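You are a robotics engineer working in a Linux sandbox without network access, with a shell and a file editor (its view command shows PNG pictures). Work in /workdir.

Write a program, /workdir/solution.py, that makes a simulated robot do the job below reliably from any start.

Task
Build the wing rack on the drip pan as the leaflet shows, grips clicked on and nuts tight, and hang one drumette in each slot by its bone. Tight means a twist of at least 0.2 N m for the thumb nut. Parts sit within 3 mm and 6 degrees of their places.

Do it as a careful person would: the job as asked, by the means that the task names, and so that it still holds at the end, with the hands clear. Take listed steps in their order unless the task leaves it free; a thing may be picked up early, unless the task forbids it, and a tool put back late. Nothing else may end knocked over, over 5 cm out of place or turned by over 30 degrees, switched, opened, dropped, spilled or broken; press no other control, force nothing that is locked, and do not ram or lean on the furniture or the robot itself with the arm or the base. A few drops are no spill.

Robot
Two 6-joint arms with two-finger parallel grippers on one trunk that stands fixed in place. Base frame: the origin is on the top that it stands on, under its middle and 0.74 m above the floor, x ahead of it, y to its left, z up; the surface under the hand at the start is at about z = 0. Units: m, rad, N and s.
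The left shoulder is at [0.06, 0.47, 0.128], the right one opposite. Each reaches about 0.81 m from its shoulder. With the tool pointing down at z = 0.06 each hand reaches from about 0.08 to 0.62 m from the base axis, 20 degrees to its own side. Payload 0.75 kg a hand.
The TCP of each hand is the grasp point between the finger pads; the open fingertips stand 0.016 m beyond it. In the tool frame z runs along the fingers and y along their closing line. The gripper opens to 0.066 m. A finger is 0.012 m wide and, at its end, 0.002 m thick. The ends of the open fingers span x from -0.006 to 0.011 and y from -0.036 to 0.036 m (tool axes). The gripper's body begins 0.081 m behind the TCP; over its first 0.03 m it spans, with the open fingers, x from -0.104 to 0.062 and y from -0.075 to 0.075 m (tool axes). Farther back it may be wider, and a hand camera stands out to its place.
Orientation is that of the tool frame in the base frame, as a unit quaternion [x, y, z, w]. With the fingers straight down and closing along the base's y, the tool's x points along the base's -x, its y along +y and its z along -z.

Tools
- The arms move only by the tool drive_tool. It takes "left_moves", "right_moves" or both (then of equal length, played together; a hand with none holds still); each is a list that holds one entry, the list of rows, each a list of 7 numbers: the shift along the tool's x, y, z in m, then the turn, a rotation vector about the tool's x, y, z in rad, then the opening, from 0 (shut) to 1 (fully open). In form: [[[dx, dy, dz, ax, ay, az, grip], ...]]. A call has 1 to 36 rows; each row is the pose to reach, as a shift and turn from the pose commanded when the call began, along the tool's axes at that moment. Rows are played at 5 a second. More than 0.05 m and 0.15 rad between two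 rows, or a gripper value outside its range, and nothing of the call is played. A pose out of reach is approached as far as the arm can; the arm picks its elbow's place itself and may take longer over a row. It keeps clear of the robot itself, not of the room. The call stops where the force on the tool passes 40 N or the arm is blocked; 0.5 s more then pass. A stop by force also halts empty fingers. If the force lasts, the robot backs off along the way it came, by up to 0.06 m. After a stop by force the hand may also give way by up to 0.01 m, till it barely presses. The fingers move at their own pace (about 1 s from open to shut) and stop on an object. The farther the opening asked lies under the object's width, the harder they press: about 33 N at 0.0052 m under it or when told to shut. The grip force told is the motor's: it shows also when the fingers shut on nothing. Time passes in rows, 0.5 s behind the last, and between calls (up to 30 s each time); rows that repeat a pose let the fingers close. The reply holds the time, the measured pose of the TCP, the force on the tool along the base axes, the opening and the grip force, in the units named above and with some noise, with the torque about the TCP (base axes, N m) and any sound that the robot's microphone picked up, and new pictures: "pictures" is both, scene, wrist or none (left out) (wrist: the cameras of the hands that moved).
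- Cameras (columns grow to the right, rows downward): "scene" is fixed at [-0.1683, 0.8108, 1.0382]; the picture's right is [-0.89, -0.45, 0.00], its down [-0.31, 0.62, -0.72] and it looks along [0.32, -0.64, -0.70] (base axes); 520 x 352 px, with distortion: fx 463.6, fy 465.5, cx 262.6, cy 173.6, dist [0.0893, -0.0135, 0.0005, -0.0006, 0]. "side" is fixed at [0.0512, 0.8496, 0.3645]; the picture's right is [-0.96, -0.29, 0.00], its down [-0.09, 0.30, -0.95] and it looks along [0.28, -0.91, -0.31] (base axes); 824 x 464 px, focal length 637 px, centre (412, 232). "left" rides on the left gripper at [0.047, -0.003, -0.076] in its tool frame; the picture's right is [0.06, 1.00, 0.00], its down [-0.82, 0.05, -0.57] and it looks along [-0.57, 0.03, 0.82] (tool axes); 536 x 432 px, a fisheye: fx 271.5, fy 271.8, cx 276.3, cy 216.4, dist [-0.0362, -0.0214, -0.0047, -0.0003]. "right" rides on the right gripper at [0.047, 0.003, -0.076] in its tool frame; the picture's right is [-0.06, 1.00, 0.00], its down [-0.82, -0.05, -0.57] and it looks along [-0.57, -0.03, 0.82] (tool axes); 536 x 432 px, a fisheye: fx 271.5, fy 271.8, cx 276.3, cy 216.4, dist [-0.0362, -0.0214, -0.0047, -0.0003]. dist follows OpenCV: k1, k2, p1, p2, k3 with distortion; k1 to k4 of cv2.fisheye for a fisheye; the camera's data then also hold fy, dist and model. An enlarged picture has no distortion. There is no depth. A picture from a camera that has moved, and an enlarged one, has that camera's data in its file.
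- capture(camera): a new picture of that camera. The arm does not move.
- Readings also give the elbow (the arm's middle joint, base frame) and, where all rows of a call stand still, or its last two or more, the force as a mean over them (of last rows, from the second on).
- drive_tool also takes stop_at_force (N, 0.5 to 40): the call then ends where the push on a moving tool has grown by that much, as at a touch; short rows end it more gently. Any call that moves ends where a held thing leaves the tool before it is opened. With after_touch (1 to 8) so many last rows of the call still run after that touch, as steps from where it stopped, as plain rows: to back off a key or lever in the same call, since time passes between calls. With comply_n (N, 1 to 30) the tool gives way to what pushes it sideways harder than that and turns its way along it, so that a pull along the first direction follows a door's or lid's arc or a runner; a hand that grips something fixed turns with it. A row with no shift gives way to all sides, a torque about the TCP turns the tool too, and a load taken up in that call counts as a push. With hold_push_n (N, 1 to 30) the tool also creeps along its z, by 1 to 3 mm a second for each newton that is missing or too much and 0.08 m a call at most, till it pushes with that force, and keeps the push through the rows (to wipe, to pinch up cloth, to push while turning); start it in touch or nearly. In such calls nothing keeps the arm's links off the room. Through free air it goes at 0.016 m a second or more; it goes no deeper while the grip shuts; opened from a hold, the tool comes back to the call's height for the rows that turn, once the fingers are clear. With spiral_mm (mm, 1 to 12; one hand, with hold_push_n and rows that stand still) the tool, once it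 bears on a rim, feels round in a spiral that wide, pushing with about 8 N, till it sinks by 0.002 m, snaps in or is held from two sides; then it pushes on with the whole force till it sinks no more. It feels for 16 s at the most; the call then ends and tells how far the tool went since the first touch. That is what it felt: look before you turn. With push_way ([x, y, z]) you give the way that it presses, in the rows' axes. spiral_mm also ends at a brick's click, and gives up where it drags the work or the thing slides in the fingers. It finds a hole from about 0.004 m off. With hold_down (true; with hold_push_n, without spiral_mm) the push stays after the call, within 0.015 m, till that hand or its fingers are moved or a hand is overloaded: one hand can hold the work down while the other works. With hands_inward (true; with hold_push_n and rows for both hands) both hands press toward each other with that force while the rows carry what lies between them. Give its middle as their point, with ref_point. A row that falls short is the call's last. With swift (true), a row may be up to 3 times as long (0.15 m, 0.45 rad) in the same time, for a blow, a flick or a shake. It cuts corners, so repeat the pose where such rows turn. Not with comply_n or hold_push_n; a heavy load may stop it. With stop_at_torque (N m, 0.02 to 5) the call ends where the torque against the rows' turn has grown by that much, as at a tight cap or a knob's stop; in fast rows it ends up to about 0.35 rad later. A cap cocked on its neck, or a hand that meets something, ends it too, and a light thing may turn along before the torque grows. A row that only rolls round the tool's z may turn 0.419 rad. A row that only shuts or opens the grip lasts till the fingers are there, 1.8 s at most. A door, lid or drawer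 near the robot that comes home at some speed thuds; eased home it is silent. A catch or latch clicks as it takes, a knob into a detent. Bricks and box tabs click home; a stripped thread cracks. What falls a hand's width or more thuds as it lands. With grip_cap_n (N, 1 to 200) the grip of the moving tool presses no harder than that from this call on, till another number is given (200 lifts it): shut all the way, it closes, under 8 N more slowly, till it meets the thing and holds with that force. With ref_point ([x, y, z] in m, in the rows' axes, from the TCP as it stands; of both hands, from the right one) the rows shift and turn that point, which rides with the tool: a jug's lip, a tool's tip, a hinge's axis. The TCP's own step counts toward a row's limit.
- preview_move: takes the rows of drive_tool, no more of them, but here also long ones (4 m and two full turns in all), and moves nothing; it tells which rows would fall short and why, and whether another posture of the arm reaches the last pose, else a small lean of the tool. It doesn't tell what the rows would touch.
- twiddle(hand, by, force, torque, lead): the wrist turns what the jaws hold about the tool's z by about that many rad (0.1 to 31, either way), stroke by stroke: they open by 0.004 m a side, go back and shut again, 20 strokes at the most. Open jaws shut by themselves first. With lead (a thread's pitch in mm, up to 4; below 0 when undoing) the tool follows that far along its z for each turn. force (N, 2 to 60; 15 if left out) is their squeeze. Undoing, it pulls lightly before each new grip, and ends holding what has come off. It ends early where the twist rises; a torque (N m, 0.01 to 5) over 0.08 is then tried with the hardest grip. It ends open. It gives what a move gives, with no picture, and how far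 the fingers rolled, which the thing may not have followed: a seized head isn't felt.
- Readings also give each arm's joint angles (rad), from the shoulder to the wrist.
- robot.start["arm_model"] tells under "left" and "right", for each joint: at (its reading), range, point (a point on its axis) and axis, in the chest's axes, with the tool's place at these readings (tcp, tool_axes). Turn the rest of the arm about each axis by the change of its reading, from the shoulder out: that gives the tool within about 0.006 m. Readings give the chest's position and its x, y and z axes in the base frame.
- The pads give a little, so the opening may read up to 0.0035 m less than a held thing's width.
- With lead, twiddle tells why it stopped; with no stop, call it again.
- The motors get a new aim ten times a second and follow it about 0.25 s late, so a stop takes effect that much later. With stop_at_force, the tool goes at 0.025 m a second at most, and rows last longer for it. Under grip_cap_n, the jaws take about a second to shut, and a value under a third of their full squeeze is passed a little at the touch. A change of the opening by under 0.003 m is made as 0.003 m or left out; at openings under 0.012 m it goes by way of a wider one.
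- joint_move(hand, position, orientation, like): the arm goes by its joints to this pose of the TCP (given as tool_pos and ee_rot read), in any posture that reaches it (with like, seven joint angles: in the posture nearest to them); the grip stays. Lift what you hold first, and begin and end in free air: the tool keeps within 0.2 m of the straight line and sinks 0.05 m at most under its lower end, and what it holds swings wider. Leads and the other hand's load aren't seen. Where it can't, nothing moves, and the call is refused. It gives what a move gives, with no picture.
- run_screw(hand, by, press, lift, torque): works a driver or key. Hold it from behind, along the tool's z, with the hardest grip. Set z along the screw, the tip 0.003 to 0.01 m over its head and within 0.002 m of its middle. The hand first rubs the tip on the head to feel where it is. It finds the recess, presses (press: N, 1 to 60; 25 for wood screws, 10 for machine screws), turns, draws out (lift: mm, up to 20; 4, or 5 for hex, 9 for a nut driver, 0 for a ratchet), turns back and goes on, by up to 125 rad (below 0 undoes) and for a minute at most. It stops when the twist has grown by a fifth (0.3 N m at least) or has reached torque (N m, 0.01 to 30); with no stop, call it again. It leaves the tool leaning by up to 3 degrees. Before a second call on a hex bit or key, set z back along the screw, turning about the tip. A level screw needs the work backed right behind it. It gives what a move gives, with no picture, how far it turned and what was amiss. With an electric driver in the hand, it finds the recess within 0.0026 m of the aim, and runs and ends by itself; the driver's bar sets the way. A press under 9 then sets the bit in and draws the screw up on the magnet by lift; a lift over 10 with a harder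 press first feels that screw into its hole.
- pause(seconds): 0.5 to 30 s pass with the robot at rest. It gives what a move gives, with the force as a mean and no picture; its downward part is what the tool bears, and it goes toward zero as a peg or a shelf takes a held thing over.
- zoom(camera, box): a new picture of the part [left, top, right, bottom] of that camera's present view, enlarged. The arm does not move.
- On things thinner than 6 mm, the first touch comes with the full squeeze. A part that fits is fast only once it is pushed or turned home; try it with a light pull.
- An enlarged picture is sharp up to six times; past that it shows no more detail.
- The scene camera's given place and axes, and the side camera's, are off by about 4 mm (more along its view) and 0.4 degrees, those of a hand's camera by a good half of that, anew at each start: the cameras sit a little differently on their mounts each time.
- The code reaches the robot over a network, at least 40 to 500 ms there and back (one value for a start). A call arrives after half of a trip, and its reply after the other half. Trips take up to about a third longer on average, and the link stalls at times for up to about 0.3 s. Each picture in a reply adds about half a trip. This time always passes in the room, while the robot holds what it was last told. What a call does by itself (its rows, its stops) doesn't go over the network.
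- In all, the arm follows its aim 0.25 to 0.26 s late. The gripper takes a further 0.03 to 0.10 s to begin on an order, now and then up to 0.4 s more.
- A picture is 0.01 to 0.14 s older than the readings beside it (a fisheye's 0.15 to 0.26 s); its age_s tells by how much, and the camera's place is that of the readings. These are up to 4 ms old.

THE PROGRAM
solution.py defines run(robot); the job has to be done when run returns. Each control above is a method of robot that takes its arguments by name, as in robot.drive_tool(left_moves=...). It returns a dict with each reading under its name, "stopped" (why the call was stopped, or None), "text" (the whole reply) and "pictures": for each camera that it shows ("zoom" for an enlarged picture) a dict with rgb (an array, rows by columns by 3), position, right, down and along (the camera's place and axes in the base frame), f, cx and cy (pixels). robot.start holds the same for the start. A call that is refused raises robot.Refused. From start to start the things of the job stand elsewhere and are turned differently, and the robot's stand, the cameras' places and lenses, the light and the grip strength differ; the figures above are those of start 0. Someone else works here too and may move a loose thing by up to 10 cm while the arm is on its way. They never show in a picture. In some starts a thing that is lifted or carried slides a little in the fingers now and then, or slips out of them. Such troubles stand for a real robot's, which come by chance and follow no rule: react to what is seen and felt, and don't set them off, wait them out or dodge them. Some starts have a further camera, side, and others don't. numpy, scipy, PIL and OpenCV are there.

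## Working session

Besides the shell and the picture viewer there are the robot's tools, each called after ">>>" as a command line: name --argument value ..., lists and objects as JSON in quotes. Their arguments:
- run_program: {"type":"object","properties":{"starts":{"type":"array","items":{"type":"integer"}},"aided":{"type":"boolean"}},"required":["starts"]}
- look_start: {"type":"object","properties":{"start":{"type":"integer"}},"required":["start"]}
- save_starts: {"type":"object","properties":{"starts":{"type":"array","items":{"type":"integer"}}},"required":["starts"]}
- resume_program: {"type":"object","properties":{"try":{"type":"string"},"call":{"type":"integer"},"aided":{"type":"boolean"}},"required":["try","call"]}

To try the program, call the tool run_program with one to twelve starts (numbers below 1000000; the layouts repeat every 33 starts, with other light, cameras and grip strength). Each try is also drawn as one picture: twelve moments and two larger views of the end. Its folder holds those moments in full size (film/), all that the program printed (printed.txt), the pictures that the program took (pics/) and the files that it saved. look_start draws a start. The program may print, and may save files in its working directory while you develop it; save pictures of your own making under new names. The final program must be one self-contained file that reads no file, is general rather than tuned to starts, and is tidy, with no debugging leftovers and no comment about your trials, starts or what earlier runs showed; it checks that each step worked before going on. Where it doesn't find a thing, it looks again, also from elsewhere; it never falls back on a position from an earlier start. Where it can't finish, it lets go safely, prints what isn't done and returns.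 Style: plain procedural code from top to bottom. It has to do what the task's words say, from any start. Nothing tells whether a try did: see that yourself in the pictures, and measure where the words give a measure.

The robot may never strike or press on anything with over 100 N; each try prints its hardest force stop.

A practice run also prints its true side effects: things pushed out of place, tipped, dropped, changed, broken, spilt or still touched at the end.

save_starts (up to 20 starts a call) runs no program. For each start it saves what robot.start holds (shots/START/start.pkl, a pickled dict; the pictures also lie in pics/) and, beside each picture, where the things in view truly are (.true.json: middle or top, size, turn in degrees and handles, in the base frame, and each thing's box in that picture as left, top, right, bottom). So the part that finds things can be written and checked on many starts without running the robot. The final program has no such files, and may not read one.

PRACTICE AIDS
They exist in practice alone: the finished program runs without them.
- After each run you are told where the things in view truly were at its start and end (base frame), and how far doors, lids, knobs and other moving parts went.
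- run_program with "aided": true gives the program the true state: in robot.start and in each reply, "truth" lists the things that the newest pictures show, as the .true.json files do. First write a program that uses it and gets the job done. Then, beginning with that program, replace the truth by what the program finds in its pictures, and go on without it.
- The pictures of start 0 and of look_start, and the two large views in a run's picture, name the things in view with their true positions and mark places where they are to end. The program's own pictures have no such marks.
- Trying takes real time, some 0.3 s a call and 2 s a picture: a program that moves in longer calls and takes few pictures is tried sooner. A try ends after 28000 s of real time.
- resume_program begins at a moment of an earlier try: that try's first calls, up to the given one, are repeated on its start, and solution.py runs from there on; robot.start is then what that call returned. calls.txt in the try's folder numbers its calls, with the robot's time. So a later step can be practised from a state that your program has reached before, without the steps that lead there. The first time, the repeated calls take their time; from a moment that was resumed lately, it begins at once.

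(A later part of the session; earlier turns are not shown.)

```bash
cd /workdir && ls && wc -l src/*.py && cat src/10_base.py
```

```text
__pycache__
ba.py
ba1.pkl
build.sh
cal.pkl
cal_007_start0.pkl
cal_007_start4.pkl
cal_b0.pkl
cal_b4.pkl
cam.py
dv.py
e4.py
edge.py
explore2.py
explore3.py
explore_head.py
fakebot.py
fv.py
kin.py
ld.py
mont.py
ms.py
pics
runs
shots
solution.py
src
st.py
start0
t1.py
t10.py
t11.py
t12.py
t13.py
t14.py
t15.py
t16.py
t17.py
t18.py
t19.py
t2.py
t20.py
t21.py
t22.py
t23.py
t24.py
t25.py
t26.py
t27.py
t28.py
t29.py
t3.py
t30.py
t31.py
t32.py
t33.py
t4.py
t5.py
t6.py
t7.py
t8.py
t9.py
v
x.py
  278 src/10_base.py
  206 src/20_shapes.py
  235 src/30_vision.py
  240 src/40_motion.py
   23 src/45_setup.py
  281 src/50_find.py
  210 src/60_handle.py
  177 src/70_job.py
   14 src/80_main.py
   99 src/90_dev.py
 1763 total
from functools import lru_cache

import cv2
import numpy as np
from scipy.spatial import ConvexHull
from scipy.spatial.transform import Rotation

MM = 0.001
DEG = np.pi / 180
UP = np.array([0.0, 0.0, 1.0])
HANDS = ("left", "right")
RANDOM = np.random.default_rng(0)

LINK = {}     # the robot and its latest readings
ARM = {}      # per hand: joint model, calibration, what it was told last
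BELIEF = {}   # all estimated poses and offsets, with their joint covariance
THINGS = []   # the estimates that stand for things on the table
FIXTURES = []  # (pose, shape) of what never moves


# ---------------------------------------------------------------- geometry

def unit(v):
    v = np.asarray(v, float)
    return v / (np.linalg.norm(v, axis=-1, keepdims=True) + 1e-12)


def norm(v):
    return float(np.linalg.norm(v))


def skew(v):
    return np.array([[0, -v[2], v[1]], [v[2], 0, -v[0]], [-v[1], v[0], 0.0]])


def turn(vector):
    return cv2.Rodrigues(np.asarray(vector, float))[0]


def turn_vector(rot):
    return Rotation.from_matrix(rot).as_rotvec()


def spin(angle):
    return turn([0, 0, angle])


def wrap(angle, period=2 * np.pi):
    return (angle + period / 2) % period - period / 2


def bearing(v):
    return float(np.arctan2(v[1], v[0]))


def flat(v):
    return np.array([v[0], v[1], 0.0])


def turn_onto(a, b):
    """The rotation vector of the shortest turn from direction a to direction b."""
    axis = np.cross(a, b)
    return unit(axis) * np.arctan2(norm(axis), np.dot(a, b))


def orthonormal(rot):
    u, _, vt = np.linalg.svd(rot)
    return u @ vt


def compose(a, b):
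    return a[0] + a[1] @ b[0], a[1] @ b[1]


def inverse(a):
    return -a[1].T @ a[0], a[1].T


def pointing_down(yaw, pitch=0.0):
    """Tool axes. At yaw 0 the camera side faces -x; a positive pitch swings the fingers away from it."""
    return spin(yaw) @ np.diag([-1.0, 1.0, -1.0]) @ turn([0, -pitch, 0])


def yaw_and_lean(rot):
    lean = turn_onto(-UP, rot[:, 2])
    return bearing(-(turn(-lean) @ rot)[:, 0]), lean


# ---------------------------------------------------------------- kinematics

JOINTS = [0, 1, 3, 4, 5, 6]
WRIST_TO_TCP = 0.2
UPPER_ARM, FOREARM, WRIST_REACH = 0.306, 0.3, 0.599
ELBOW_ROOM = 0.07   # how far outward of its shoulder an elbow may swing: a wall may stand there


def forward(hand, q):
    """Tool position and axes, and each joint's axis and a point on it."""
    model = ARM[hand]["model"]
    rot, shift, axes, points = np.eye(3), np.zeros(3), [], []
    for axis, point, change in zip(model["axis"], model["point"], q - model["at"]):
        axes.append(rot @ axis)
        points.append(rot @ point + shift)
        step = turn(axis * change)
        shift = shift + rot @ (point - step @ point)
        rot = rot @ step
    return rot @ model["tcp"] + shift, rot @ model["rot"], np.array(axes), np.array(points)


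def jacobian(axes, points, about):
    return np.vstack([np.cross(axes, about - points).T, axes.T])


def solve_joints(hand, pose, q):
    for _ in range(40):
        pos, rot, axes, points = forward(hand, q)
        error = np.r_[pose[0] - pos, turn_vector(pose[1] @ rot.T)]
        if np.abs(error).max() < 2e-6:
            break
        jac = jacobian(axes, points, pos)
        step = np.linalg.solve(jac.T @ jac + 1e-6 * np.eye(6), jac.T @ error)
        q = q + step * min(1.0, 0.3 / (np.abs(step).max() + 1e-12))
    return q


def read_pose(hand):
    reading = LINK["reading"]
    return np.array(reading[hand + "_tool_pos"]), Rotation.from_quat(reading[hand + "_ee_rot"]).as_matrix()


def read_joints(hand):
    return solve_joints(hand, read_pose(hand), np.array(LINK["reading"][hand + "_joint angles"])[JOINTS])


def opening(hand):
    return LINK["reading"][hand + "_grip_width"]


def tool_pose(hand):
    """Where the tool truly is, by the readings and the calibration."""
    return forward(hand, read_joints(hand) + ARM[hand]["offsets"]["value"])[:2]


def other(hand):
    return HANDS[hand == "left"]


def side_of(hand):
    return 1 if hand == "left" else -1


def shoulder(hand):
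    return ARM[hand]["model"]["point"][1]


def wrist_of(hand, pose):
    return pose[0] - WRIST_TO_TCP * pose[1][:, 2] - shoulder(hand)


def reach_limits(hand, wrist):
    """The least and greatest level distance from the shoulder for a wrist at this height and bearing."""
    back = min(ELBOW_ROOM / max(-side_of(hand) * unit(flat(wrist))[1], 1e-6), 0.16)
    least = np.sqrt(max(FOREARM ** 2 - (wrist[2] - np.sqrt(UPPER_ARM ** 2 - back ** 2)) ** 2, 0)) - back
    return max(least, 0.125), np.sqrt(max(WRIST_REACH ** 2 - wrist[2] ** 2, 0.02))


def spare_reach(hand, pose):
    wrist = wrist_of(hand, pose)
    least, greatest = reach_limits(hand, wrist)
    return min(norm(wrist[:2]) - least, greatest - norm(wrist[:2]))


def within_reach(hand, pose):
    """The pose, shifted toward or away from the shoulder if the arm needs that."""
    wrist = wrist_of(hand, pose)
    return pose[0] - flat(wrist) + np.clip(norm(wrist[:2]), *reach_limits(hand, wrist)) * unit(flat(wrist)), pose[1]


def roll_of(hand, pose):
    """About how far the wrist has to roll for this pose."""
    return wrap(yaw_and_lean(pose[1])[0] - bearing(wrist_of(hand, pose)))


# ---------------------------------------------------------------- cameras

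def camera_pose(picture):
    axes = np.column_stack([picture["right"], picture["down"], picture["along"]])
    return np.array(picture["position"], float), orthonormal(axes)


def to_pixels(lens, points):
    """Points in the camera's axes to pixels."""
    x, y, z = points[..., 0], points[..., 1], points[..., 2]
    if lens.get("model") == "fisheye":
        radius = np.hypot(x, y) + 1e-9
        angle = np.minimum(np.arctan2(radius, z), 1.35)
        k, square = lens["dist"], angle * angle
        scale = angle * (1 + square * (k[0] + square * (k[1] + square * (k[2] + square * k[3])))) / radius
    else:
        scale = 1 / np.maximum(z, 1e-4)
    return np.stack([lens["f"] * x * scale + lens["cx"], lens.get("fy", lens["f"]) * y * scale + lens["cy"]], -1)


def to_rays(lens, pixels):
    pixels = np.asarray(pixels, float)
    a = (pixels[..., 0] - lens["cx"]) / lens["f"]
    b = (pixels[..., 1] - lens["cy"]) / lens.get("fy", lens["f"])
    if lens.get("model") != "fisheye":
        return unit(np.stack([a, b, np.ones_like(a)], -1))
    bent, k = np.hypot(a, b) + 1e-9, lens["dist"]
    angle = bent
    for _ in range(10):
        square = np.minimum(angle, 1.35) ** 2
        angle = bent / (1 + square * (k[0] + square * (k[1] + square * (k[2] + square * k[3]))))
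    return np.stack([a / bent * np.sin(angle), b / bent * np.sin(angle), np.cos(angle)], -1)


# ---------------------------------------------------------------- what is believed

def new_estimate(sigma, **fields):
    size, count = len(BELIEF["cov"]), len(sigma)
    BELIEF["cov"] = np.pad(BELIEF["cov"], (0, count))
    estimate = dict(fields, index=np.arange(size, size + count))
    BELIEF["estimates"].append(estimate)
    forget(estimate, sigma)
    return estimate


def forget(estimate, sigma):
    """Cut an estimate loose from all others and give it this uncertainty."""
    index, cov = estimate["index"], BELIEF["cov"]
    cov[index, :] = cov[:, index] = 0
    cov[index, index] = np.square(sigma)


def loosen(estimate, sigma):
    index = estimate["index"]
    BELIEF["cov"][index, index] += np.square(sigma)


def doubt(estimate):
    return np.sqrt(np.diag(BELIEF["cov"])[estimate["index"]])


def nudged(value, step):
    if isinstance(value, tuple):
        return value[0] + step[:3], turn(step[3:]) @ value[1]
    return value + step


def spread(xy, z=0.2, yaw=0.0, lean=0.1):
    """Standard deviations of a pose, given in mm and degrees."""
    x, y = np.broadcast_to(xy, 2)
    return np.array([x * MM, y * MM, z * MM, lean * DEG, lean * DEG, max(yaw, 0.01) * DEG])


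def new_thing(name, shape):
    THINGS.append(new_estimate(spread(1), name=name, shape=shape, value=None, hand=None, seat=None))
    return THINGS[-1]


def set_thing(thing, pose, sigma, hand=None):
    """Say where a thing is: in the base frame or, with hand, in that tool's frame."""
    thing["value"], thing["hand"] = (np.array(pose[0], float), pose[1]), hand
    forget(thing, sigma)


def pose_of(thing):
    return compose(tool_pose(thing["hand"]), thing["value"]) if thing["hand"] else thing["value"]


def spot_on(thing, x=0.0, y=0.0, z=0.0):
    pos, rot = pose_of(thing)
    return pos + rot @ [x, y, z]


def heading(thing):
    return bearing(pose_of(thing)[1][:, 0])
```

```bash
cd /workdir && cat src/20_shapes.py src/30_vision.py
```

```text
# ---------------------------------------------------------------- shapes of the parts
# A shape is a table of edge points and a list of convex solids. Sizes are written in mm.
# Each edge point lies between two faces, its side and its cap; its cue tells how the colour
# changes from the cap outward.

POINT, ALONG, SIDE, CAP, CUE = (slice(k, k + 3) for k in range(0, 15, 3))
RADIUS, KIND, FINE = 15, 16, 17
SHARP, SMOOTH, MARKED = 0, 1, 2   # cue only as an outline; shows only as an outline; cue from any side
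ANY, DARKER, BRIGHTER = (0, 0, 0), (-0.4, -0.4, -0.2), (0.4, 0.4, 0.2)
WARMER, GREENER, LESS_RED = (1.6, 0, -1.0), (0, 0.8, 0.2), (-1.0, 1.0, 0)


def edge_points(points, side, cap, cue=ANY, radius=0.0, kind=SHARP, fine=False):
    side, cap = (unit(np.broadcast_to(normal, np.shape(points))) for normal in (side, cap))
    rest = np.tile([*cue, radius * MM, kind, fine], (len(points), 1))
    return np.hstack([(points - radius * (side + cap)) * MM, unit(np.cross(cap, side)), side, cap, rest])


def line(a, b, side, cap, step, **style):
    a, b = np.array(a, float), np.array(b, float)
    count = max(1, round(norm(b - a) / step))
    return edge_points(a + (np.arange(count)[:, None] + 0.5) / count * (b - a), side, cap, **style)


def outward_and_up(pair, outward):
    return pair[0] * outward + pair[1] * UP


def loop(corners, z, step, side=(1, 0), cap=(0, 1), closed=True, **style):
    """A level polygon, counterclockwise; side and cap are given as (outward, upward)."""
    corners = np.c_[corners, np.full(len(corners), z)]
    pairs = list(zip(corners, np.roll(corners, -1, 0)))[:None if closed else -1]
    return np.vstack([line(a, b, *(outward_and_up(face, unit(np.cross(b - a, UP))) for face in (side, cap)),
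                           step, **style) for a, b in pairs])


def circle(r, z, count, side=(1, 0), cap=(0, 1), **style):
    angles = (np.arange(count) + 0.5) / count * 2 * np.pi
    outward = np.c_[np.cos(angles), np.sin(angles), np.zeros(count)]
    return edge_points(r * outward + z * UP, outward_and_up(side, outward), outward_and_up(cap, outward), **style)


def rectangle(x, y, corner=0.0):
    signs = ((1, -1), (1, 1), (-1, 1), (-1, -1))
    arcs = np.linspace(-np.pi / 2, 0, 5 if corner else 1)
    return [(sx * (x - corner) + corner * np.cos(a + k * np.pi / 2), sy * (y - corner) + corner * np.sin(a + k * np.pi / 2))
            for k, (sx, sy) in enumerate(signs) for a in arcs]


def prism(corners, *heights):
    return np.array([(x, y, z) for x, y in corners for z in heights], float)


def lathe(profile, count=32):
    angles = np.arange(count) / count * 2 * np.pi
    return np.array([(r * np.cos(a), r * np.sin(a), z) for r, z in profile for a in angles])


def body_edges(points, step, sharp=True, **style):
    """The edges of the convex body round these points."""
    hull, rows = ConvexHull(points), []
    for face, others in enumerate(hull.neighbors):
        for other in others[others > face]:
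            side, cap = hull.equations[face, :3], hull.equations[other, :3]
            if side @ cap < 0.99999:
                a, b = points[np.intersect1d(hull.simplices[face], hull.simplices[other])]
                rows.append(line(a, b, side, cap, step, kind=SHARP if sharp and side @ cap < 0.5 else SMOOTH, **style))
    return np.vstack(rows)


def shifted(edges, shift=(0, 0, 0), angle=0.0):
    edges = edges.copy()
    edges[:, :12] = (edges[:, :12].reshape(-1, 4, 3) @ spin(angle).T).reshape(-1, 12)
    edges[:, POINT] += np.array(shift) * MM
    return edges


def both_ends(edges):
    edges = np.vstack(edges)
    return np.vstack([edges, shifted(edges, angle=np.pi)])


def make_shape(edges, bodies=()):
    """bulk holds a few points all over the shape, for judging clearances."""
    edges = np.vstack(edges)
    bodies = [np.array(body) * MM for body in bodies]
    solids = [np.unique(ConvexHull(body).equations.round(7), axis=0) for body in bodies]
    balls = [(body.mean(0), np.linalg.norm(body - body.mean(0), axis=1).max() + MM) for body in bodies]
    points = np.vstack(bodies + [edges[:, POINT]])
    bulk = points[np.unique((points / (5 * MM)).round(), axis=0, return_index=True)[1]]
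    return dict(edges=edges, solids=solids, balls=balls, bulk=bulk, size=np.linalg.norm(bulk, axis=1).max())


def square(half):
    return rectangle(half, half)


def box(x, y, z):
    return np.array([(a, b, c) for a in x for b in y for c in z], float)


SOCKET_X, SOCKET_TOP, RIB_Y, RIB_TOP, TAB_TOP, RING_TOP, PAN_FLOOR = 136.0, 38.0, 98.0, 26.5, 15.6, 12.3, 3.0
GRIP_HEIGHT, CUP_HEIGHT, SHOULDER, STUD_TOP, NUT_HEIGHT = 18.7, 28.0, 106.0, 124.0, 15.5
PLATE_TOP, HANDLE_TOP, SLOT_PITCH, SLOT_END, SLOT_SEAT, PLATE_EDGE = 3.0, 16.2, 42.0, 24.0, 29.7, 51.0
KNOB_FOOT, KNOB_TOP = 67.5, 84.0
INWARD, SLOPE_IN, UNDERSIDE = (-1, 0), (-1, 1), (0, -1)


def pan_shape():
    hole = dict(cue=DARKER, kind=MARKED, fine=True)
    socket = np.vstack([loop(square(12.45), SOCKET_TOP, 3), loop(square(9.86), SOCKET_TOP, 3, SLOPE_IN, fine=True),
                        loop(square(8.3), SOCKET_TOP - 2.4, 3, INWARD, SLOPE_IN, **hole)])
    tab = loop([(36, 88), (36, 108), (-36, 108), (-36, 88)], TAB_TOP, 4, closed=False, cue=WARMER, radius=0.5, kind=SMOOTH)
    rib = np.vstack([loop(rectangle(24, 1), RIB_TOP, 4, (1, 1), fine=True),
                     loop(rectangle(24, 2), RIB_TOP - 1.5, 4, (1, 0), (1, 1), **hole)])
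    edges = [loop(rectangle(154.6, 84.5, 14), 19.7, 6, cue=WARMER, radius=1, kind=SMOOTH),
             both_ends([shifted(socket, (SOCKET_X, 0, 0)), tab, shifted(rib, (0, RIB_Y, 0))]),
             circle(28.1, RING_TOP, 40, cue=DARKER, kind=MARKED), circle(25, RING_TOP, 40, SLOPE_IN, fine=True),
             circle(23.5, RING_TOP - 1.5, 40, INWARD, SLOPE_IN, **hole)]
    bodies = [prism(square(12.45), 0, SOCKET_TOP - 3) + (SOCKET_X, 0, 0), box((-35, 35), (84, 107), (12, TAB_TOP - 0.5))]
    return make_shape(edges, [body * (side, side, 1) for body in bodies for side in (1, -1)])


def grip_shape():
    body = prism(rectangle(30.9, 9.15), 0, 13.5)
    cap, style = rectangle(33, 9.05, 3.2), dict(cue=LESS_RED, radius=3, kind=SMOOTH)
    return make_shape([loop(cap, GRIP_HEIGHT, 2, **style), loop(cap, 12.2, 2, cap=UNDERSIDE, **style),
                       body_edges(body, 2, cue=LESS_RED)],
                      [prism(rectangle(32, 8.1), 13, GRIP_HEIGHT - 1), body])


def cup_shape():
    wall = lathe([(22.5, 0), (22.5, CUP_HEIGHT)], 48)
    sides = body_edges(wall, 3)
    return make_shape([circle(22.5, CUP_HEIGHT, 60), circle(19.55, CUP_HEIGHT, 60, INWARD),
                       circle(22.5, 0, 60, cap=UNDERSIDE), sides[sides[:, KIND] == SMOOTH]], [wall])


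def post_shape():
    shaft, stud = prism(square(8), 0, SHOULDER), lathe([(3, SHOULDER + 1), (3, STUD_TOP - 1), (2.1, STUD_TOP)], 16)
    corner = line([8, 8, 2], [8, 8, SHOULDER - 2], [1, 0, 0], [0, 1, 0], 3, radius=0.3, kind=SMOOTH)
    return make_shape([loop(square(8), SHOULDER, 1.5), loop(square(8), 0, 1.5, cap=UNDERSIDE),
                       body_edges(stud, 1.5, sharp=False), circle(2.1, STUD_TOP, 16, (1, 1), fine=True)]
                      + [shifted(corner, angle=k * np.pi / 2) for k in range(4)], [shaft, stud])


def nut_shape():
    return make_shape([circle(13.1, NUT_HEIGHT, 48, cue=BRIGHTER), circle(13.1, 4, 48, cap=UNDERSIDE, cue=BRIGHTER),
                       circle(3.1, NUT_HEIGHT, 20, INWARD, cue=DARKER, kind=MARKED, fine=True)],
                      [lathe([(10, 0), (13.1, 4), (13.1, NUT_HEIGHT)], 16)])


def plate_shape():
    end, edge, mouth = 149, PLATE_EDGE, PLATE_EDGE - 7
    corners, teeth = [(end, SLOT_END), (end, mouth), (end - 5, edge)], [end]
    for x in (2.5 - np.arange(6)) * SLOT_PITCH:
        corners += [(x + 10.9, edge), (x + 5.9, mouth), (x + 5.9, SLOT_END),
                    (x - 5.9, SLOT_END), (x - 5.9, mouth), (x - 10.9, edge)]
        teeth += [x + 5.9, x - 5.9]
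    corners += [(5 - end, edge), (-end, mouth), (-end, -SLOT_END)]
    hole = shifted(circle(4, PLATE_TOP, 20, INWARD, cue=DARKER, kind=MARKED), (SOCKET_X, 0, 0))
    bodies = [prism(rectangle(59.3, 2.4), 0, HANDLE_TOP), prism(rectangle(end, SLOT_END), 0, PLATE_TOP - 1)]
    bodies += [box(pair, (2 - edge, edge - 2), (0, PLATE_TOP - 1)) for pair in np.reshape(teeth + [-end], (-1, 2))]
    return make_shape([both_ends([loop(corners, PLATE_TOP, 4, closed=False), hole]),
                       loop(rectangle(59.3, 2.4), HANDLE_TOP, 3.3)], bodies)


def drumette_shape():
    meat = lathe([(10, 0), (15, 5), (17.7, 12), (18, 22), (15.8, 32), (11, 41), (5, 48)], 20)
    neck = lathe([(4.3, 48), (4.3, KNOB_FOOT)], 16)
    knob = lathe([(4.5, KNOB_FOOT), (7.6, 70.3), (9.2, 73.8), (9.2, 77.7), (7.6, 81.2), (4.5, KNOB_TOP)], 20)
    return make_shape([body_edges(meat, 5, sharp=False, cue=GREENER), body_edges(neck, 2.5, sharp=False),
                       body_edges(knob, 1.5, sharp=False)], [meat, neck, knob])


def leaflet_shape():
    """The leaflet on its stand: its outline, its darkest drawing, and the walls behind and beside it."""
    face = np.vstack([loop(rectangle(152.5, 211), 0, 12, cue=DARKER),
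                      shifted(loop(rectangle(27.5, 49.5, 4), 0, 4, cue=BRIGHTER, kind=MARKED), (-107, -98.5, 0))])
    face = shifted(face, (152.5, 0, 0))
    face[:, :12] = (face[:, :12].reshape(-1, 4, 3) @ turn([0, -60 * DEG, 0]).T).reshape(-1, 12)
    stand = np.array([(x, y, z) for x, z in ((0, -3), (153, 262), (200, 262), (200, -3)) for y in (-211, 211)], float)
    return make_shape([shifted(face, (0, 0, 3))], [stand, box((200, 300), (-800, 800), (0, 700)), box((-700, 300), (-790, -690), (0, 700))])


def plain_shape(*bodies):
    """Something that only stands in the way."""
    return make_shape([body_edges(body, 12) for body in bodies], bodies)


@lru_cache(maxsize=None)
def fingers_shape(width):
    """Both fingers in the tool frame, at an opening in whole mm."""
    sections = ((16, (-2.1, 8), 1.5), (-38, (-19, 19), 25), (-60, (-27, 24), 32), (-81, (-22, 26), 36))
    finger = np.vstack([box(xs, (0, thickness), [z]) for z, xs, thickness in sections])
    knuckle = box((0, 26), (5, 30), (-46, -81))
    return plain_shape(*((body + (0, width / 2, 0)) * (1, side, 1) for body in (finger, knuckle) for side in (1, -1)))


HAND_BODY = plain_shape(box((-32, 26), (-76, 76), (-74, -110)), box((-105, -25), (-25, 25), (-90, -150)),
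                        box((20, 63), (-9, 9), (-65, -98)), lathe([(30, -110), (46, -140), (46, -230)], 8))
SHAPES = dict(pan=pan_shape(), grip=grip_shape(), cup=cup_shape(), post=post_shape(), plate=plate_shape(),
              nut=nut_shape(), drumette=drumette_shape(), leaflet=leaflet_shape(),
              board=plain_shape(box((-234, 66), (-54, 54), (-8, 0)), *(prism(square(13), 0, 20) + (x, 0, 0) for x in (-44, 44))),
              rest=plain_shape(box((-150, 150), (-54, 54), (-20, -1))))
PAN_BULK = plain_shape(box((-155, 155), (-85, 85), (0, 20)), box((-36, 36), (-108, 108), (12, 33)))
# ---------------------------------------------------------------- fitting shapes to pictures

SHAKE = spread(0.3, 0.4, 0.08, 0.12)   # what the calibrated arm model misses from one pose to the next


def make_view(hand, picture):
    """A picture with what is needed to compare it with the beliefs."""
    arm = ARM[hand]
    joints = {h: read_joints(h) for h in HANDS}
    joints[hand] = solve_joints(hand, compose(camera_pose(picture), inverse(arm["given_mount"])), joints[hand])
    lens = {key: picture[key] for key in arm["lens"] if key in picture}
    image = cv2.GaussianBlur(picture["rgb"].astype(np.float32), (0, 0), 0.7)
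    return dict(hand=hand, lens=lens, image=image, joints=joints, opening={h: opening(h) for h in HANDS})


def twists_of(pos, rot):
    """How small changes of a pose, given along the axes rot, move things in the base frame."""
    return np.block([[rot, skew(pos) @ rot], [np.zeros((3, 3)), rot]])


def locate(estimate, view, hand):
    """An estimate's pose when the view was taken, and a list of (estimate, twists) that move it."""
    if not hand:
        return estimate["value"], [(estimate, twists_of(estimate["value"][0], np.eye(3)))]
    offsets = ARM[hand]["offsets"]
    pos, rot, axes, points = forward(hand, view["joints"][hand] + offsets["value"])
    moves = [(offsets, jacobian(axes, points, np.zeros(3)))]
    if hand == view["hand"] and "shake" in view:
        moves.append((view["shake"], twists_of(pos, np.eye(3))))
        pos, rot = nudged((pos, rot), view["shake"]["value"])
    pose = compose((pos, rot), estimate["value"])
    return pose, moves + [(estimate, twists_of(pose[0], rot))]


def eye(view):
    return locate(ARM[view["hand"]]["mount"], view, view["hand"])[0]


def project(view, points, camera=None):
    pos, rot = camera or eye(view)
    return to_pixels(view["lens"], (points - pos) @ rot)


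def solids_of(thing, pose, shape):
    """A shape's solids in the base frame, as (thing, planes, middle, radius)."""
    found = []
    for planes, (middle, radius) in zip(shape["solids"], shape["balls"]):
        normals = planes[:, :3] @ pose[1].T
        found.append((thing, np.c_[normals, planes[:, 3] - normals @ pose[0]], pose[0] + pose[1] @ middle, radius))
    return found


def blockers(view):
    """The convex solids that may hide something in this view."""
    placed = [(thing, locate(thing, view, thing["hand"])[0], thing["shape"]) for thing in THINGS if thing["value"] is not None]
    for hand in HANDS:
        pose = forward(hand, view["joints"][hand] + ARM[hand]["offsets"]["value"])[:2]
        placed.append((None, pose, fingers_shape(round(view["opening"][hand] / MM))))
        if hand != view["hand"]:
            placed.append((None, pose, HAND_BODY))
    return [solid for one in placed + [(None, *fixture) for fixture in FIXTURES] for solid in solids_of(*one)]


def hidden(points, camera, solids, owner=None):
    result = np.zeros(len(points), bool)
    if not solids:
        return result
    middles, radii = np.array([solid[2] for solid in solids]) - camera, np.array([solid[3] for solid in solids])
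    near = (middles ** 2).sum(1) - (unit(points - camera) @ middles.T).clip(0) ** 2 < radii ** 2
    for k in np.flatnonzero(near.any(0)):
        (thing, planes), some = solids[k][:2], points[near[:, k]]
        outside = some @ planes[:, :3].T + planes[:, 3] + (0.5 * MM if owner and thing is owner else -0.7 * MM)
        rate = (camera - some) @ planes[:, :3].T
        at = -outside / np.where(np.abs(rate) < 1e-12, 1e-12, rate)
        enter = np.where(rate < 0, at, 0).max(1).clip(0, None)
        leave = np.where(rate >= 0, at, 1).min(1).clip(None, 1)
        result[near[:, k]] |= enter < leave
    return result


def in_picture(view, pixels, margin=4):
    height, width = view["image"].shape[:2]
    inside = ((pixels > margin) & (pixels < [width - 1 - margin, height - 1 - margin])).all(-1)
    if view["lens"].get("model") == "fisheye":
        inside &= np.hypot(pixels[..., 0] - view["lens"]["cx"], pixels[..., 1] - view["lens"]["cy"]) < 255
    return inside


def expected_edges(view, thing, solids):
    """The edge points of a thing that should show: its own coordinates, pixels, normals and colour cues."""
    edges = thing["shape"]["edges"]
    pos, rot = locate(thing, view, thing["hand"])[0]
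    camera = eye(view)
    sight = unit((camera[0] - pos) @ rot - edges[:, POINT])
    side, cap = (sight * edges[:, SIDE]).sum(1), (sight * edges[:, CAP]).sum(1)
    outline = side * cap < 0
    shows = np.where(edges[:, KIND] == SMOOTH, outline, np.maximum(side, cap) > 0.05)
    if view["lens"]["f"] < 400:
        shows &= edges[:, FINE] == 0
    edges, outline = edges[shows], outline[shows]
    outward = unit(np.cross(edges[:, ALONG], sight[shows])) * np.sign(cap[shows])[:, None]
    own = edges[:, POINT] + edges[:, [RADIUS]] * outward
    points = own @ rot.T + pos
    pixels = project(view, points, camera)
    along = project(view, points + 1e-4 * edges[:, ALONG] @ rot.T, camera) - pixels
    normals = unit(along[:, ::-1] * [-1, 1])
    away = project(view, points + 1e-4 * outward @ rot.T, camera) - pixels
    normals *= np.sign((away * normals).sum(1))[:, None]
    keep = in_picture(view, pixels) & (np.abs((sight[shows] * edges[:, ALONG]).sum(1)) < 0.97)
    keep[keep] = ~hidden(points[keep], camera[0], solids, thing)
    cues = edges[:, CUE] * (outline | (edges[:, KIND] == MARKED))[:, None]
    return own[keep], pixels[keep], normals[keep], cues[keep]


def sample(image, pixels):
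    pixels = pixels.astype(np.float32)
    return cv2.remap(image, pixels[..., 0], pixels[..., 1], cv2.INTER_LINEAR, borderMode=cv2.BORDER_REPLICATE)


def edge_peaks(view, pixels, normals, cues, span):
    """Strength and exact place of the edges found along each normal, within span pixels."""
    steps = np.arange(-span - 2, span + 3)
    line = pixels[:, None] + steps[None, :, None] * normals[:, None]
    along = (normals[:, ::-1] * [-1, 1])[:, None]
    profile = sum(sample(view["image"], line + k * along) for k in (-2.6, -1.3, 0, 1.3, 2.6)) / 5
    window = np.ones((1, 9), np.uint8)
    level = cv2.dilate(profile, window) + cv2.erode(profile, window) + 24
    slope = (profile[:, 2:] - profile[:, :-2]) / level[:, 1:-1]
    score = np.where(cues.any(1)[:, None], (slope * cues[:, None]).sum(2), np.sqrt((slope ** 2).mean(2)))
    before, here, after = score[:, :-2], score[:, 1:-1], score[:, 2:]
    strength = np.where((here >= before) & (here > after) & (here > 0.012), here / (np.abs(here) + 0.04), 0)
    return strength, steps[2:-2] + np.clip(0.5 * (before - after) / (before - 2 * here + after - 1e-9), -0.5, 0.5)


def best_shift(slopes, strength, centre, weight):
    """Annealed random search for the step, in standard deviations, that lays most points on edges."""
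    count, size = strength.shape
    _, gains, ways = np.linalg.svd(slopes / np.sqrt(count), full_matrices=False)
    used = max(1, min(10, int((gains > 0.4).sum())))
    gains, ways = gains[:used], ways[:used]
    moves, centre = (ways @ slopes.T).astype(np.float32), ways @ centre
    tries = centre + RANDOM.standard_normal((2400, used))
    tries[0] = 0
    width = max(1.0, norm(gains) / 3)
    for width in list(np.geomspace(width, 0.9, int(np.log(width / 0.9) * 4) + 3)) + [0.9]:
        table = np.zeros(strength.shape, np.float32)
        for k in range(-int(2.5 * width), int(2.5 * width) + 1):
            table = np.maximum(table, np.roll(strength, k, 1) * np.float32(np.exp(-0.5 * (k / width) ** 2)))
        table[:, [0, -1]] = 0
        at = np.clip((tries.astype(np.float32) @ moves + size / 2).astype(np.int32), 0, size - 1)
        score = table.ravel()[at + np.arange(count) * size] @ weight - 0.5 * ((tries - centre) ** 2).sum(1)
        best = tries[np.argsort(-score)[:70]]
        scatter = RANDOM.standard_normal((70 * 13, used)) / np.sqrt(4 + used * (gains / width) ** 2)
        tries = np.vstack([best, np.repeat(best, 13, 0) + scatter * RANDOM.uniform(0.3, 1.5, (70 * 13, 1))])
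    return best[0] @ ways


def compare(views, things, solids, columns):
    """For each view and thing: the expected edges, and how far each moves with every estimated number."""
    found = []
    for view, blocking in zip(views, solids):
        camera, camera_moves = locate(ARM[view["hand"]]["mount"], view, view["hand"])
        for number, thing in enumerate(things):
            own, pixels, normals, cues = expected_edges(view, thing, blocking)
            if not len(own):
                continue
            (pos, rot), moves = locate(thing, view, thing["hand"])
            points = own @ rot.T + pos
            rate = np.stack([((project(view, points + 1e-5 * axis, camera) - pixels) * normals).sum(1) * 1e5
                             for axis in np.eye(3)], 1)
            twists = np.zeros((6, len(BELIEF["cov"])))
            for sign, movers in ((1, moves), (-1, camera_moves)):
                for estimate, twist in movers:
                    twists[:, estimate["index"]] += sign * twist
            slopes = np.c_[rate, np.cross(points, rate)] @ twists[:, columns]
            found.append(dict(view=view, number=number, pixels=pixels, normals=normals, cues=cues, slopes=slopes))
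    return found


def fit(views, things, need=None):
    """Fit things to views. Returns each one's share of edges found; the beliefs change only if all have their need."""
    kept = len(BELIEF["estimates"]), len(BELIEF["cov"])
    shakes = {}
    for view in views:
        key = view["hand"], tuple(view["joints"][view["hand"]].round(3))
        view["shake"] = shakes[key] = shakes.get(key) or new_estimate(SHAKE, value=np.zeros(6))
    hands = sorted({view["hand"] for view in views} | {thing["hand"] for thing in things if thing["hand"]})
    active = list(things) + list(shakes.values()) + [ARM[hand][part] for hand in hands for part in ("offsets", "mount")]
    columns = np.concatenate([estimate["index"] for estimate in active])
    before = [estimate["value"] for estimate in active]
    root = np.linalg.cholesky(BELIEF["cov"][np.ix_(columns, columns)])
    shift, information = np.zeros(len(columns)), np.eye(len(columns))
    shares, counts = np.zeros(len(things)), np.zeros(len(things))
    for width in (None, None, 2.0, 1.3, 1.0):
        if width != 1.3:
            solids = [blockers(view) for view in views]
        found = compare(views, things, solids, columns)
        if not found:
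            break
        slopes = np.vstack([item["slopes"] for item in found]) @ root
        number = np.concatenate([np.full(len(item["pixels"]), item["number"]) for item in found])
        reach = np.percentile(np.linalg.norm(slopes, axis=1), 80)
        span = 5 if width else int(np.clip(3 * reach, 6, 70))
        peaks = [edge_peaks(item["view"], item["pixels"], item["normals"], item["cues"], span) for item in found]
        strength, place = (np.vstack(part) for part in zip(*peaks))
        counts = np.bincount(number, minlength=len(things))
        if width is None:
            weight = np.minimum(0.4, 50 / counts[number]).astype(np.float32)
            shift = shift + best_shift(slopes, strength, -shift, weight)
        else:
            step, rows = np.zeros(len(columns)), np.arange(len(slopes))
            for _ in range(3):
                near = strength * np.exp(-0.5 * ((place - (slopes @ step)[:, None]) / width) ** 2)
                pick = near.argmax(1)
                weight = near[rows, pick] * np.minimum(2.0, 150 / counts[number])
                information = np.eye(len(columns)) + slopes.T @ (slopes * weight[:, None])
                step = np.linalg.solve(information, slopes.T @ (weight * place[rows, pick]) - shift)
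            shift = shift + step
            shares = np.bincount(number, near[rows, pick], len(things)) / np.maximum(counts, 25)
        steps = np.split(root @ shift, np.cumsum([len(estimate["index"]) for estimate in active]))
        for estimate, value, step in zip(active, before, steps):
            estimate["value"] = nudged(value, step)
    for estimate, value in zip(active, before):
        estimate["value"] = value
    if need is not None and (shares >= need).all():
        gain = np.linalg.solve(root, BELIEF["cov"][columns]).T
        for estimate in BELIEF["estimates"]:
            if estimate["value"] is not None:
                estimate["value"] = nudged(estimate["value"], gain[estimate["index"]] @ shift)
        BELIEF["cov"] = BELIEF["cov"] - gain @ (np.eye(len(columns)) - np.linalg.inv(information)) @ gain.T
    for view in views:
        del view["shake"]
    del BELIEF["estimates"][kept[0]:]
    BELIEF["cov"] = BELIEF["cov"][:kept[1], :kept[1]].copy()
    return shares
```

```bash
cd /workdir && cat src/40_motion.py src/45_setup.py
```

```text
# ---------------------------------------------------------------- moving an arm
# Poses are true poses. Each is turned into the command that makes the soft, sticky joints stop there.

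STIFFNESS = np.array([43.0, 265, 227, 10, 37, 10.4])           # N m per rad
SAG = np.array([0, 3.0, 3.0, 15, 12, 0]) * 1e-3                # rad per N m of the arm's own weight
PLAY = np.array([3.2, 10.5, 6.5, 1.2, 1.2, 5.0]) * 1e-3         # rad lost to friction
FULL_OPENING = 0.066


class Trouble(Exception):
    """A step did not work; it may be tried again."""


class Lost(Trouble):
    """A thing, given as the argument, is not where it was believed to be."""


def call(control, **arguments):
    reply = getattr(LINK["robot"], control)(**arguments)
    if "left_tool_pos" in reply:
        LINK["reading"] = reply
    LINK["heard"] = LINK.get("heard", "") + str(reply.get("heard") or "")
    return reply


def held_by(hand):
    return next((thing for thing in THINGS if thing["hand"] == hand), None)


def aim_of(hand):
    """The true pose that the hand was last sent to."""
    return forward(hand, ARM[hand]["joints"] + ARM[hand]["offsets"]["value"])[:2]


def raised(pose, height):
    return pose[0] + height * UP, pose[1]


def command_for(hand, push=None):
    """The pose to command for the wanted joint angles, pushing with this force."""
    arm = ARM[hand]
    push = arm["push"] if push is None else push
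    pos, rot, axes, points = forward(hand, arm["joints"] + arm["offsets"]["value"])
    wrist = pos - WRIST_TO_TCP * rot[:, 2]
    weights = ((1, 7.8, 0.3 * points[1] + 0.7 * points[2]), (2, 7.2, 0.37 * points[2] + 0.63 * wrist),
               (4, 7.0, wrist + 0.09 * rot[:, 2]))
    torque = sum(weight * jacobian(axes, points, at)[2] * (np.arange(6) <= last) for last, weight, at in weights)
    extra = SAG * torque + PLAY * arm["way"] + arm["bias"] + push @ jacobian(axes, points, pos)[:3] / STIFFNESS
    return forward(hand, arm["joints"] + extra)[:2]


def take_stock(hand):
    """After a call that ended on its own: go on from where the hand is."""
    arm = ARM[hand]
    arm.update(joints=read_joints(hand), command=read_pose(hand), way=np.zeros(6), bias=np.zeros(6),
               push=np.zeros(3), in_step=False)


def get_in_step(hand):
    """Give the command anew in the base frame, since rows only tell changes. The hand must be free."""
    if not ARM[hand]["in_step"]:
        pos, rot = command_for(hand)
        call("joint_move", hand=hand, position=pos.tolist(), orientation=Rotation.from_matrix(rot).as_quat().tolist())
        ARM[hand].update(command=(pos, rot), in_step=True)


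def play(hand, commands, **options):
    arm, rows, last = ARM[hand], [], ARM[hand]["command"]
    for pos, rot in commands:
        shift, twist = pos - last[0], turn_vector(rot @ last[1].T)
        count = int(max(norm(shift) / 0.049, norm(twist) / 0.148)) + 1
        rows += [nudged(last, np.r_[shift, twist] * (k + 1) / count) for k in range(count)]
        last = pos, rot
    for first in range(0, len(rows), 36):
        steps = [compose(inverse(arm["command"]), pose) for pose in rows[first:first + 36]]
        moves = [[*shift.tolist(), *turn_vector(twist).tolist(), arm["grip"]] for shift, twist in steps]
        reply = call("drive_tool", **{hand + "_moves": [moves]}, **options)
        arm["command"] = rows[first:first + 36][-1]
        if reply["stopped"]:
            take_stock(hand)
            raise Trouble(f"the {hand} hand was stopped: {reply['stopped']}")
    return reply


def follow(hand, poses, rest=0, **options):
    arm, commands = ARM[hand], []
    for pose in poses:
        joints = solve_joints(hand, pose, arm["joints"] + arm["offsets"]["value"]) - arm["offsets"]["value"]
        arm["way"] = np.clip(arm["way"] + (joints - arm["joints"]) / 0.002, -1, 1)
        arm["joints"] = joints
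        commands.append(command_for(hand))
    return play(hand, commands + commands[-1:] * rest, **options)


def between(hand, start, end, step, ease=False):
    """Poses on the straight way, turning the way round that the wrist can."""
    (yaw, lean), (end_yaw, end_lean) = yaw_and_lean(start[1]), yaw_and_lean(end[1])
    swing = wrap((end_yaw - roll_of(hand, end)) - (yaw - roll_of(hand, start)))
    change = roll_of(hand, end) - roll_of(hand, start) + swing
    angle = np.hypot(change, norm(end_lean - lean))
    count = int(max(norm(end[0] - start[0]) / step, angle / min(0.14, 8 * step))) + 1
    shares = list(np.arange(1, count + 1) / count)
    if ease:
        shares[-1:] = 1 - np.array([0.45, 0.15, 0]) / count
    return [within_reach(hand, (start[0] + share * (end[0] - start[0]),
                                turn(lean + share * (end_lean - lean)) @ pointing_down(yaw + share * change)))
            for share in shares]


def move(hand, pose, step=0.012, rest=0):
    return follow(hand, between(hand, aim_of(hand), pose, step, ease=step > 0.005), rest)


def settle(hand, tolerance=1 * MM, height=3 * MM, tip=None, roll=0.009):
    """Correct until the tip (a point in the tool frame) is this near its aim.

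    The heavy joints stick, so the last millimetres sideways are made up with the wrist.
    """
    arm, tip = ARM[hand], np.zeros(3) if tip is None else tip
    for attempt in range(8):
        joints = read_joints(hand)
        pos, rot, axes, points = forward(hand, joints + arm["offsets"]["value"])
        rates = jacobian(axes, points, pos + rot @ tip)[:3]
        error = arm["joints"] - joints
        miss = rates @ error
        step = np.where(np.abs(error) > [0.004, 0.006, 0.006, 1, 1, roll], error, 0)
        if abs(miss[2]) > height:
            step[1] = (miss[2] - rates[2, 2] * step[2]) / rates[2, 1]
        elif norm(miss[:2]) < tolerance and (attempt > 2 or not step[[0, 5]].any()):
            break
        step[3:5] = np.linalg.lstsq(rates[:2, 3:5], (miss - rates @ step)[:2], rcond=0.05)[0]
        arm["way"] = np.where(np.abs(step) > 5e-4, np.sign(step), arm["way"])
        arm["bias"] += step
        play(hand, [command_for(hand)] * 2)
    return miss


def press(hand, force):
    """Build up a downward push from where the hand is aimed, or take it back."""
    start, end = ARM[hand]["push"], -force * UP
    ARM[hand]["push"], rows = end, int(norm(end - start) / 4) + 1
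    play(hand, [command_for(hand, start + min(row / rows, 1) * (end - start)) for row in range(1, rows + 2)])


def set_grip(hand, width, **options):
    ARM[hand]["grip"] = float(np.clip(width / FULL_OPENING, 0, 1))
    return play(hand, [ARM[hand]["command"]], **options)


# ---------------------------------------------------------------- keeping clear

def gap_to(points, shape):
    return min((points @ planes[:, :3].T + planes[:, 3]).max(1).min() for planes in shape["solids"])


def surroundings(hand, ignore=(), alone=False):
    """What this hand may run into, as (pose, shape)."""
    found = [(pose_of(thing), thing["shape"]) for thing in THINGS
             if thing["value"] is not None and thing["hand"] != hand and not any(thing is one for one in ignore)]
    return found + FIXTURES + [(tool_pose(other(hand)), shape) for shape in (HAND_BODY, fingers_shape(66)) if not alone]


def least_gap(parts, things, enough=0.03):
    """The least gap between two lists of (pose, shape)."""
    least = enough
    for (pos, rot), shape in parts:
        points = shape["bulk"] @ rot.T + pos
        low, high = points.min(0) - least, points.max(0) + least
        for (at, axes), solid in things:
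            if norm(np.clip(at, low, high) - at) < solid["size"]:
                near = solid["bulk"] @ axes.T + at
                if (near.min(0) < high).all() and (near.max(0) > low).all():
                    least = min(least, gap_to((near - pos) @ rot, shape), gap_to((points - at) @ axes, solid))
    return least


def clearance(pose, width, things, load=None):
    """The least gap between the hand at this pose, with its load (pose in the hand, shape), and the things."""
    parts = [(pose, HAND_BODY)] + ([] if width is None else [(pose, fingers_shape(round(width / MM)))])
    return least_gap(parts + ([(compose(pose, load[0]), load[1])] if load else []), things)


def can_reach(hand, pose, spare=0.0):
    return spare_reach(hand, pose) >= spare and abs(roll_of(hand, pose)) < 160 * DEG


def travel(hand, goal, rest=2):
    """Go to a pose in free air, as high over the things as need be."""
    arm, thing = ARM[hand], held_by(hand)
    start, goal, things = aim_of(hand), within_reach(hand, goal), surroundings(hand)
    load, width = thing and (thing["value"], thing["shape"]), opening(hand)
    hang = -((thing["shape"]["bulk"] @ thing["value"][1].T + thing["value"][0]) @ start[1].T)[:, 2].min() if thing else 0.02
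    lowest = max(hang, 0.02) + (0.11 if norm(flat(goal[0] - start[0])) > 0.08 else 0)
    step, routes = 0.025 if thing else 0.04, []
    ends = [clearance(pose, width, things, load) for pose in (start, goal)]
    for height in lowest + np.arange(0, 0.25, 0.03):
        over = [within_reach(hand, raised(pose, max(0, height - pose[0][2]))) for pose in (start, goal)]
        stops = [start] + [pose for pose, end in zip(over, (start, goal)) if pose[0][2] > end[0][2] + MM] + [goal]
        legs = list(zip(stops, stops[1:]))
        short = max(min(0.025, *(gap + 0.25 * norm(pose[0] - end[0]) for gap, end in zip(ends, (start, goal))))
                    - clearance(pose, width, things, load) for a, b in legs for pose in between(hand, a, b, 0.03))
        routes.append((short, height, legs))
        if short < 4 * MM:
            break
    legs = min(routes, key=lambda route: route[0] + 0.02 * route[1])[2]
    arm["bias"][[0, 3, 4, 5]] = 0
    follow(hand, [pose for a, b in legs for pose in between(hand, a, b, step, ease=True)], rest)
    get_in_step(hand)


def park(hand):
    """Rest the hand beside its own shoulder, out of the other's way."""
    place = np.array([0.3, 0.45 * side_of(hand), 0.27])
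    if norm(aim_of(hand)[0] - place) > 0.05:
        travel(hand, (place, pointing_down(0)), rest=0)


# ---------------------------------------------------------------- taking pictures

def viewpoint(hand, target, yaw, distance, pitch=0.0, off=10 * DEG):
    """The tool pose whose camera sees the target in the band that the fingers leave free."""
    rot = pointing_down(yaw, pitch)
    camera = target - distance * rot @ [-np.sin(off), 0, np.cos(off)]
    return camera - rot @ ARM[hand]["mount"]["value"][0], rot


def wide_view(hand):
    return make_view(hand, call("capture", camera=hand)["pictures"][hand])


def close_view(hand, points, margin=12):
    """An enlarged picture of these points, or the whole one if they spread too far."""
    arm = ARM[hand]
    pos, rot = compose(tool_pose(hand), arm["mount"]["value"])
    pixels = to_pixels(arm["lens"], (np.array(points) - pos) @ rot)
    middle, half = (pixels.max(0) + pixels.min(0)) / 2, np.maximum(np.ptp(pixels, axis=0) / 2 + margin, 36)
    corners = np.clip([middle - half, middle + half], 0, arm["size"])
    if half.max() > 150 or np.ptp(corners, axis=0).min() < 30:
        return wide_view(hand)
    return make_view(hand, call("zoom", camera=hand, box=corners.astype(int).ravel().tolist())["pictures"]["zoom"])
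def set_up(robot):
    start = robot.start
    LINK.update(robot=robot, reading=start)
    BELIEF.update(cov=np.zeros((0, 0)), estimates=[])
    THINGS.clear()
    chest, level = np.array(start["chest position"]), np.eye(3)
    for hand in HANDS:
        given, picture = start["arm_model"][hand], start["pictures"][hand]
        model = dict(at=np.array(given["at"])[JOINTS], axis=unit(np.array(given["axis"])[JOINTS]),
                     point=np.array(given["point"])[JOINTS] + chest, tcp=np.array(given["tcp"]) + chest,
                     rot=orthonormal(np.array(given["tool_axes"]).T), range=np.array(given["range"])[JOINTS].T)
        mount = compose(inverse(read_pose(hand)), camera_pose(picture))
        ARM[hand] = dict(model=model, given_mount=mount, grip=1.0, table=[], size=picture["rgb"].shape[1::-1],
                         lens={key: picture[key] for key in ("f", "fy", "cx", "cy", "dist", "model")},
                         offsets=new_estimate([0.02, 0.015, 0.02, 0.035, 0.04, 0.035], value=np.zeros(6)),
                         mount=new_estimate(spread(2.5, 2.5, 0.3, 0.3), value=mount))
        take_stock(hand)
    for name, count in dict(pan=1, leaflet=1, grip=2, cup=1, post=2, plate=1, nut=2, drumette=12).items():
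        for _ in range(count):
            new_thing(name, SHAPES[name])
    pole = plain_shape(lathe([(50, 0), (50, 45), (24, 110)], 12), lathe([(24, 0), (24, 700)], 12))
    base = plain_shape(lathe([(110, 0), (110, 20), (65, 80), (65, 170)], 12))
    FIXTURES[:] = [((np.zeros(3), level), pole)] + [((flat(shoulder(hand)), level), base) for hand in HANDS]
```

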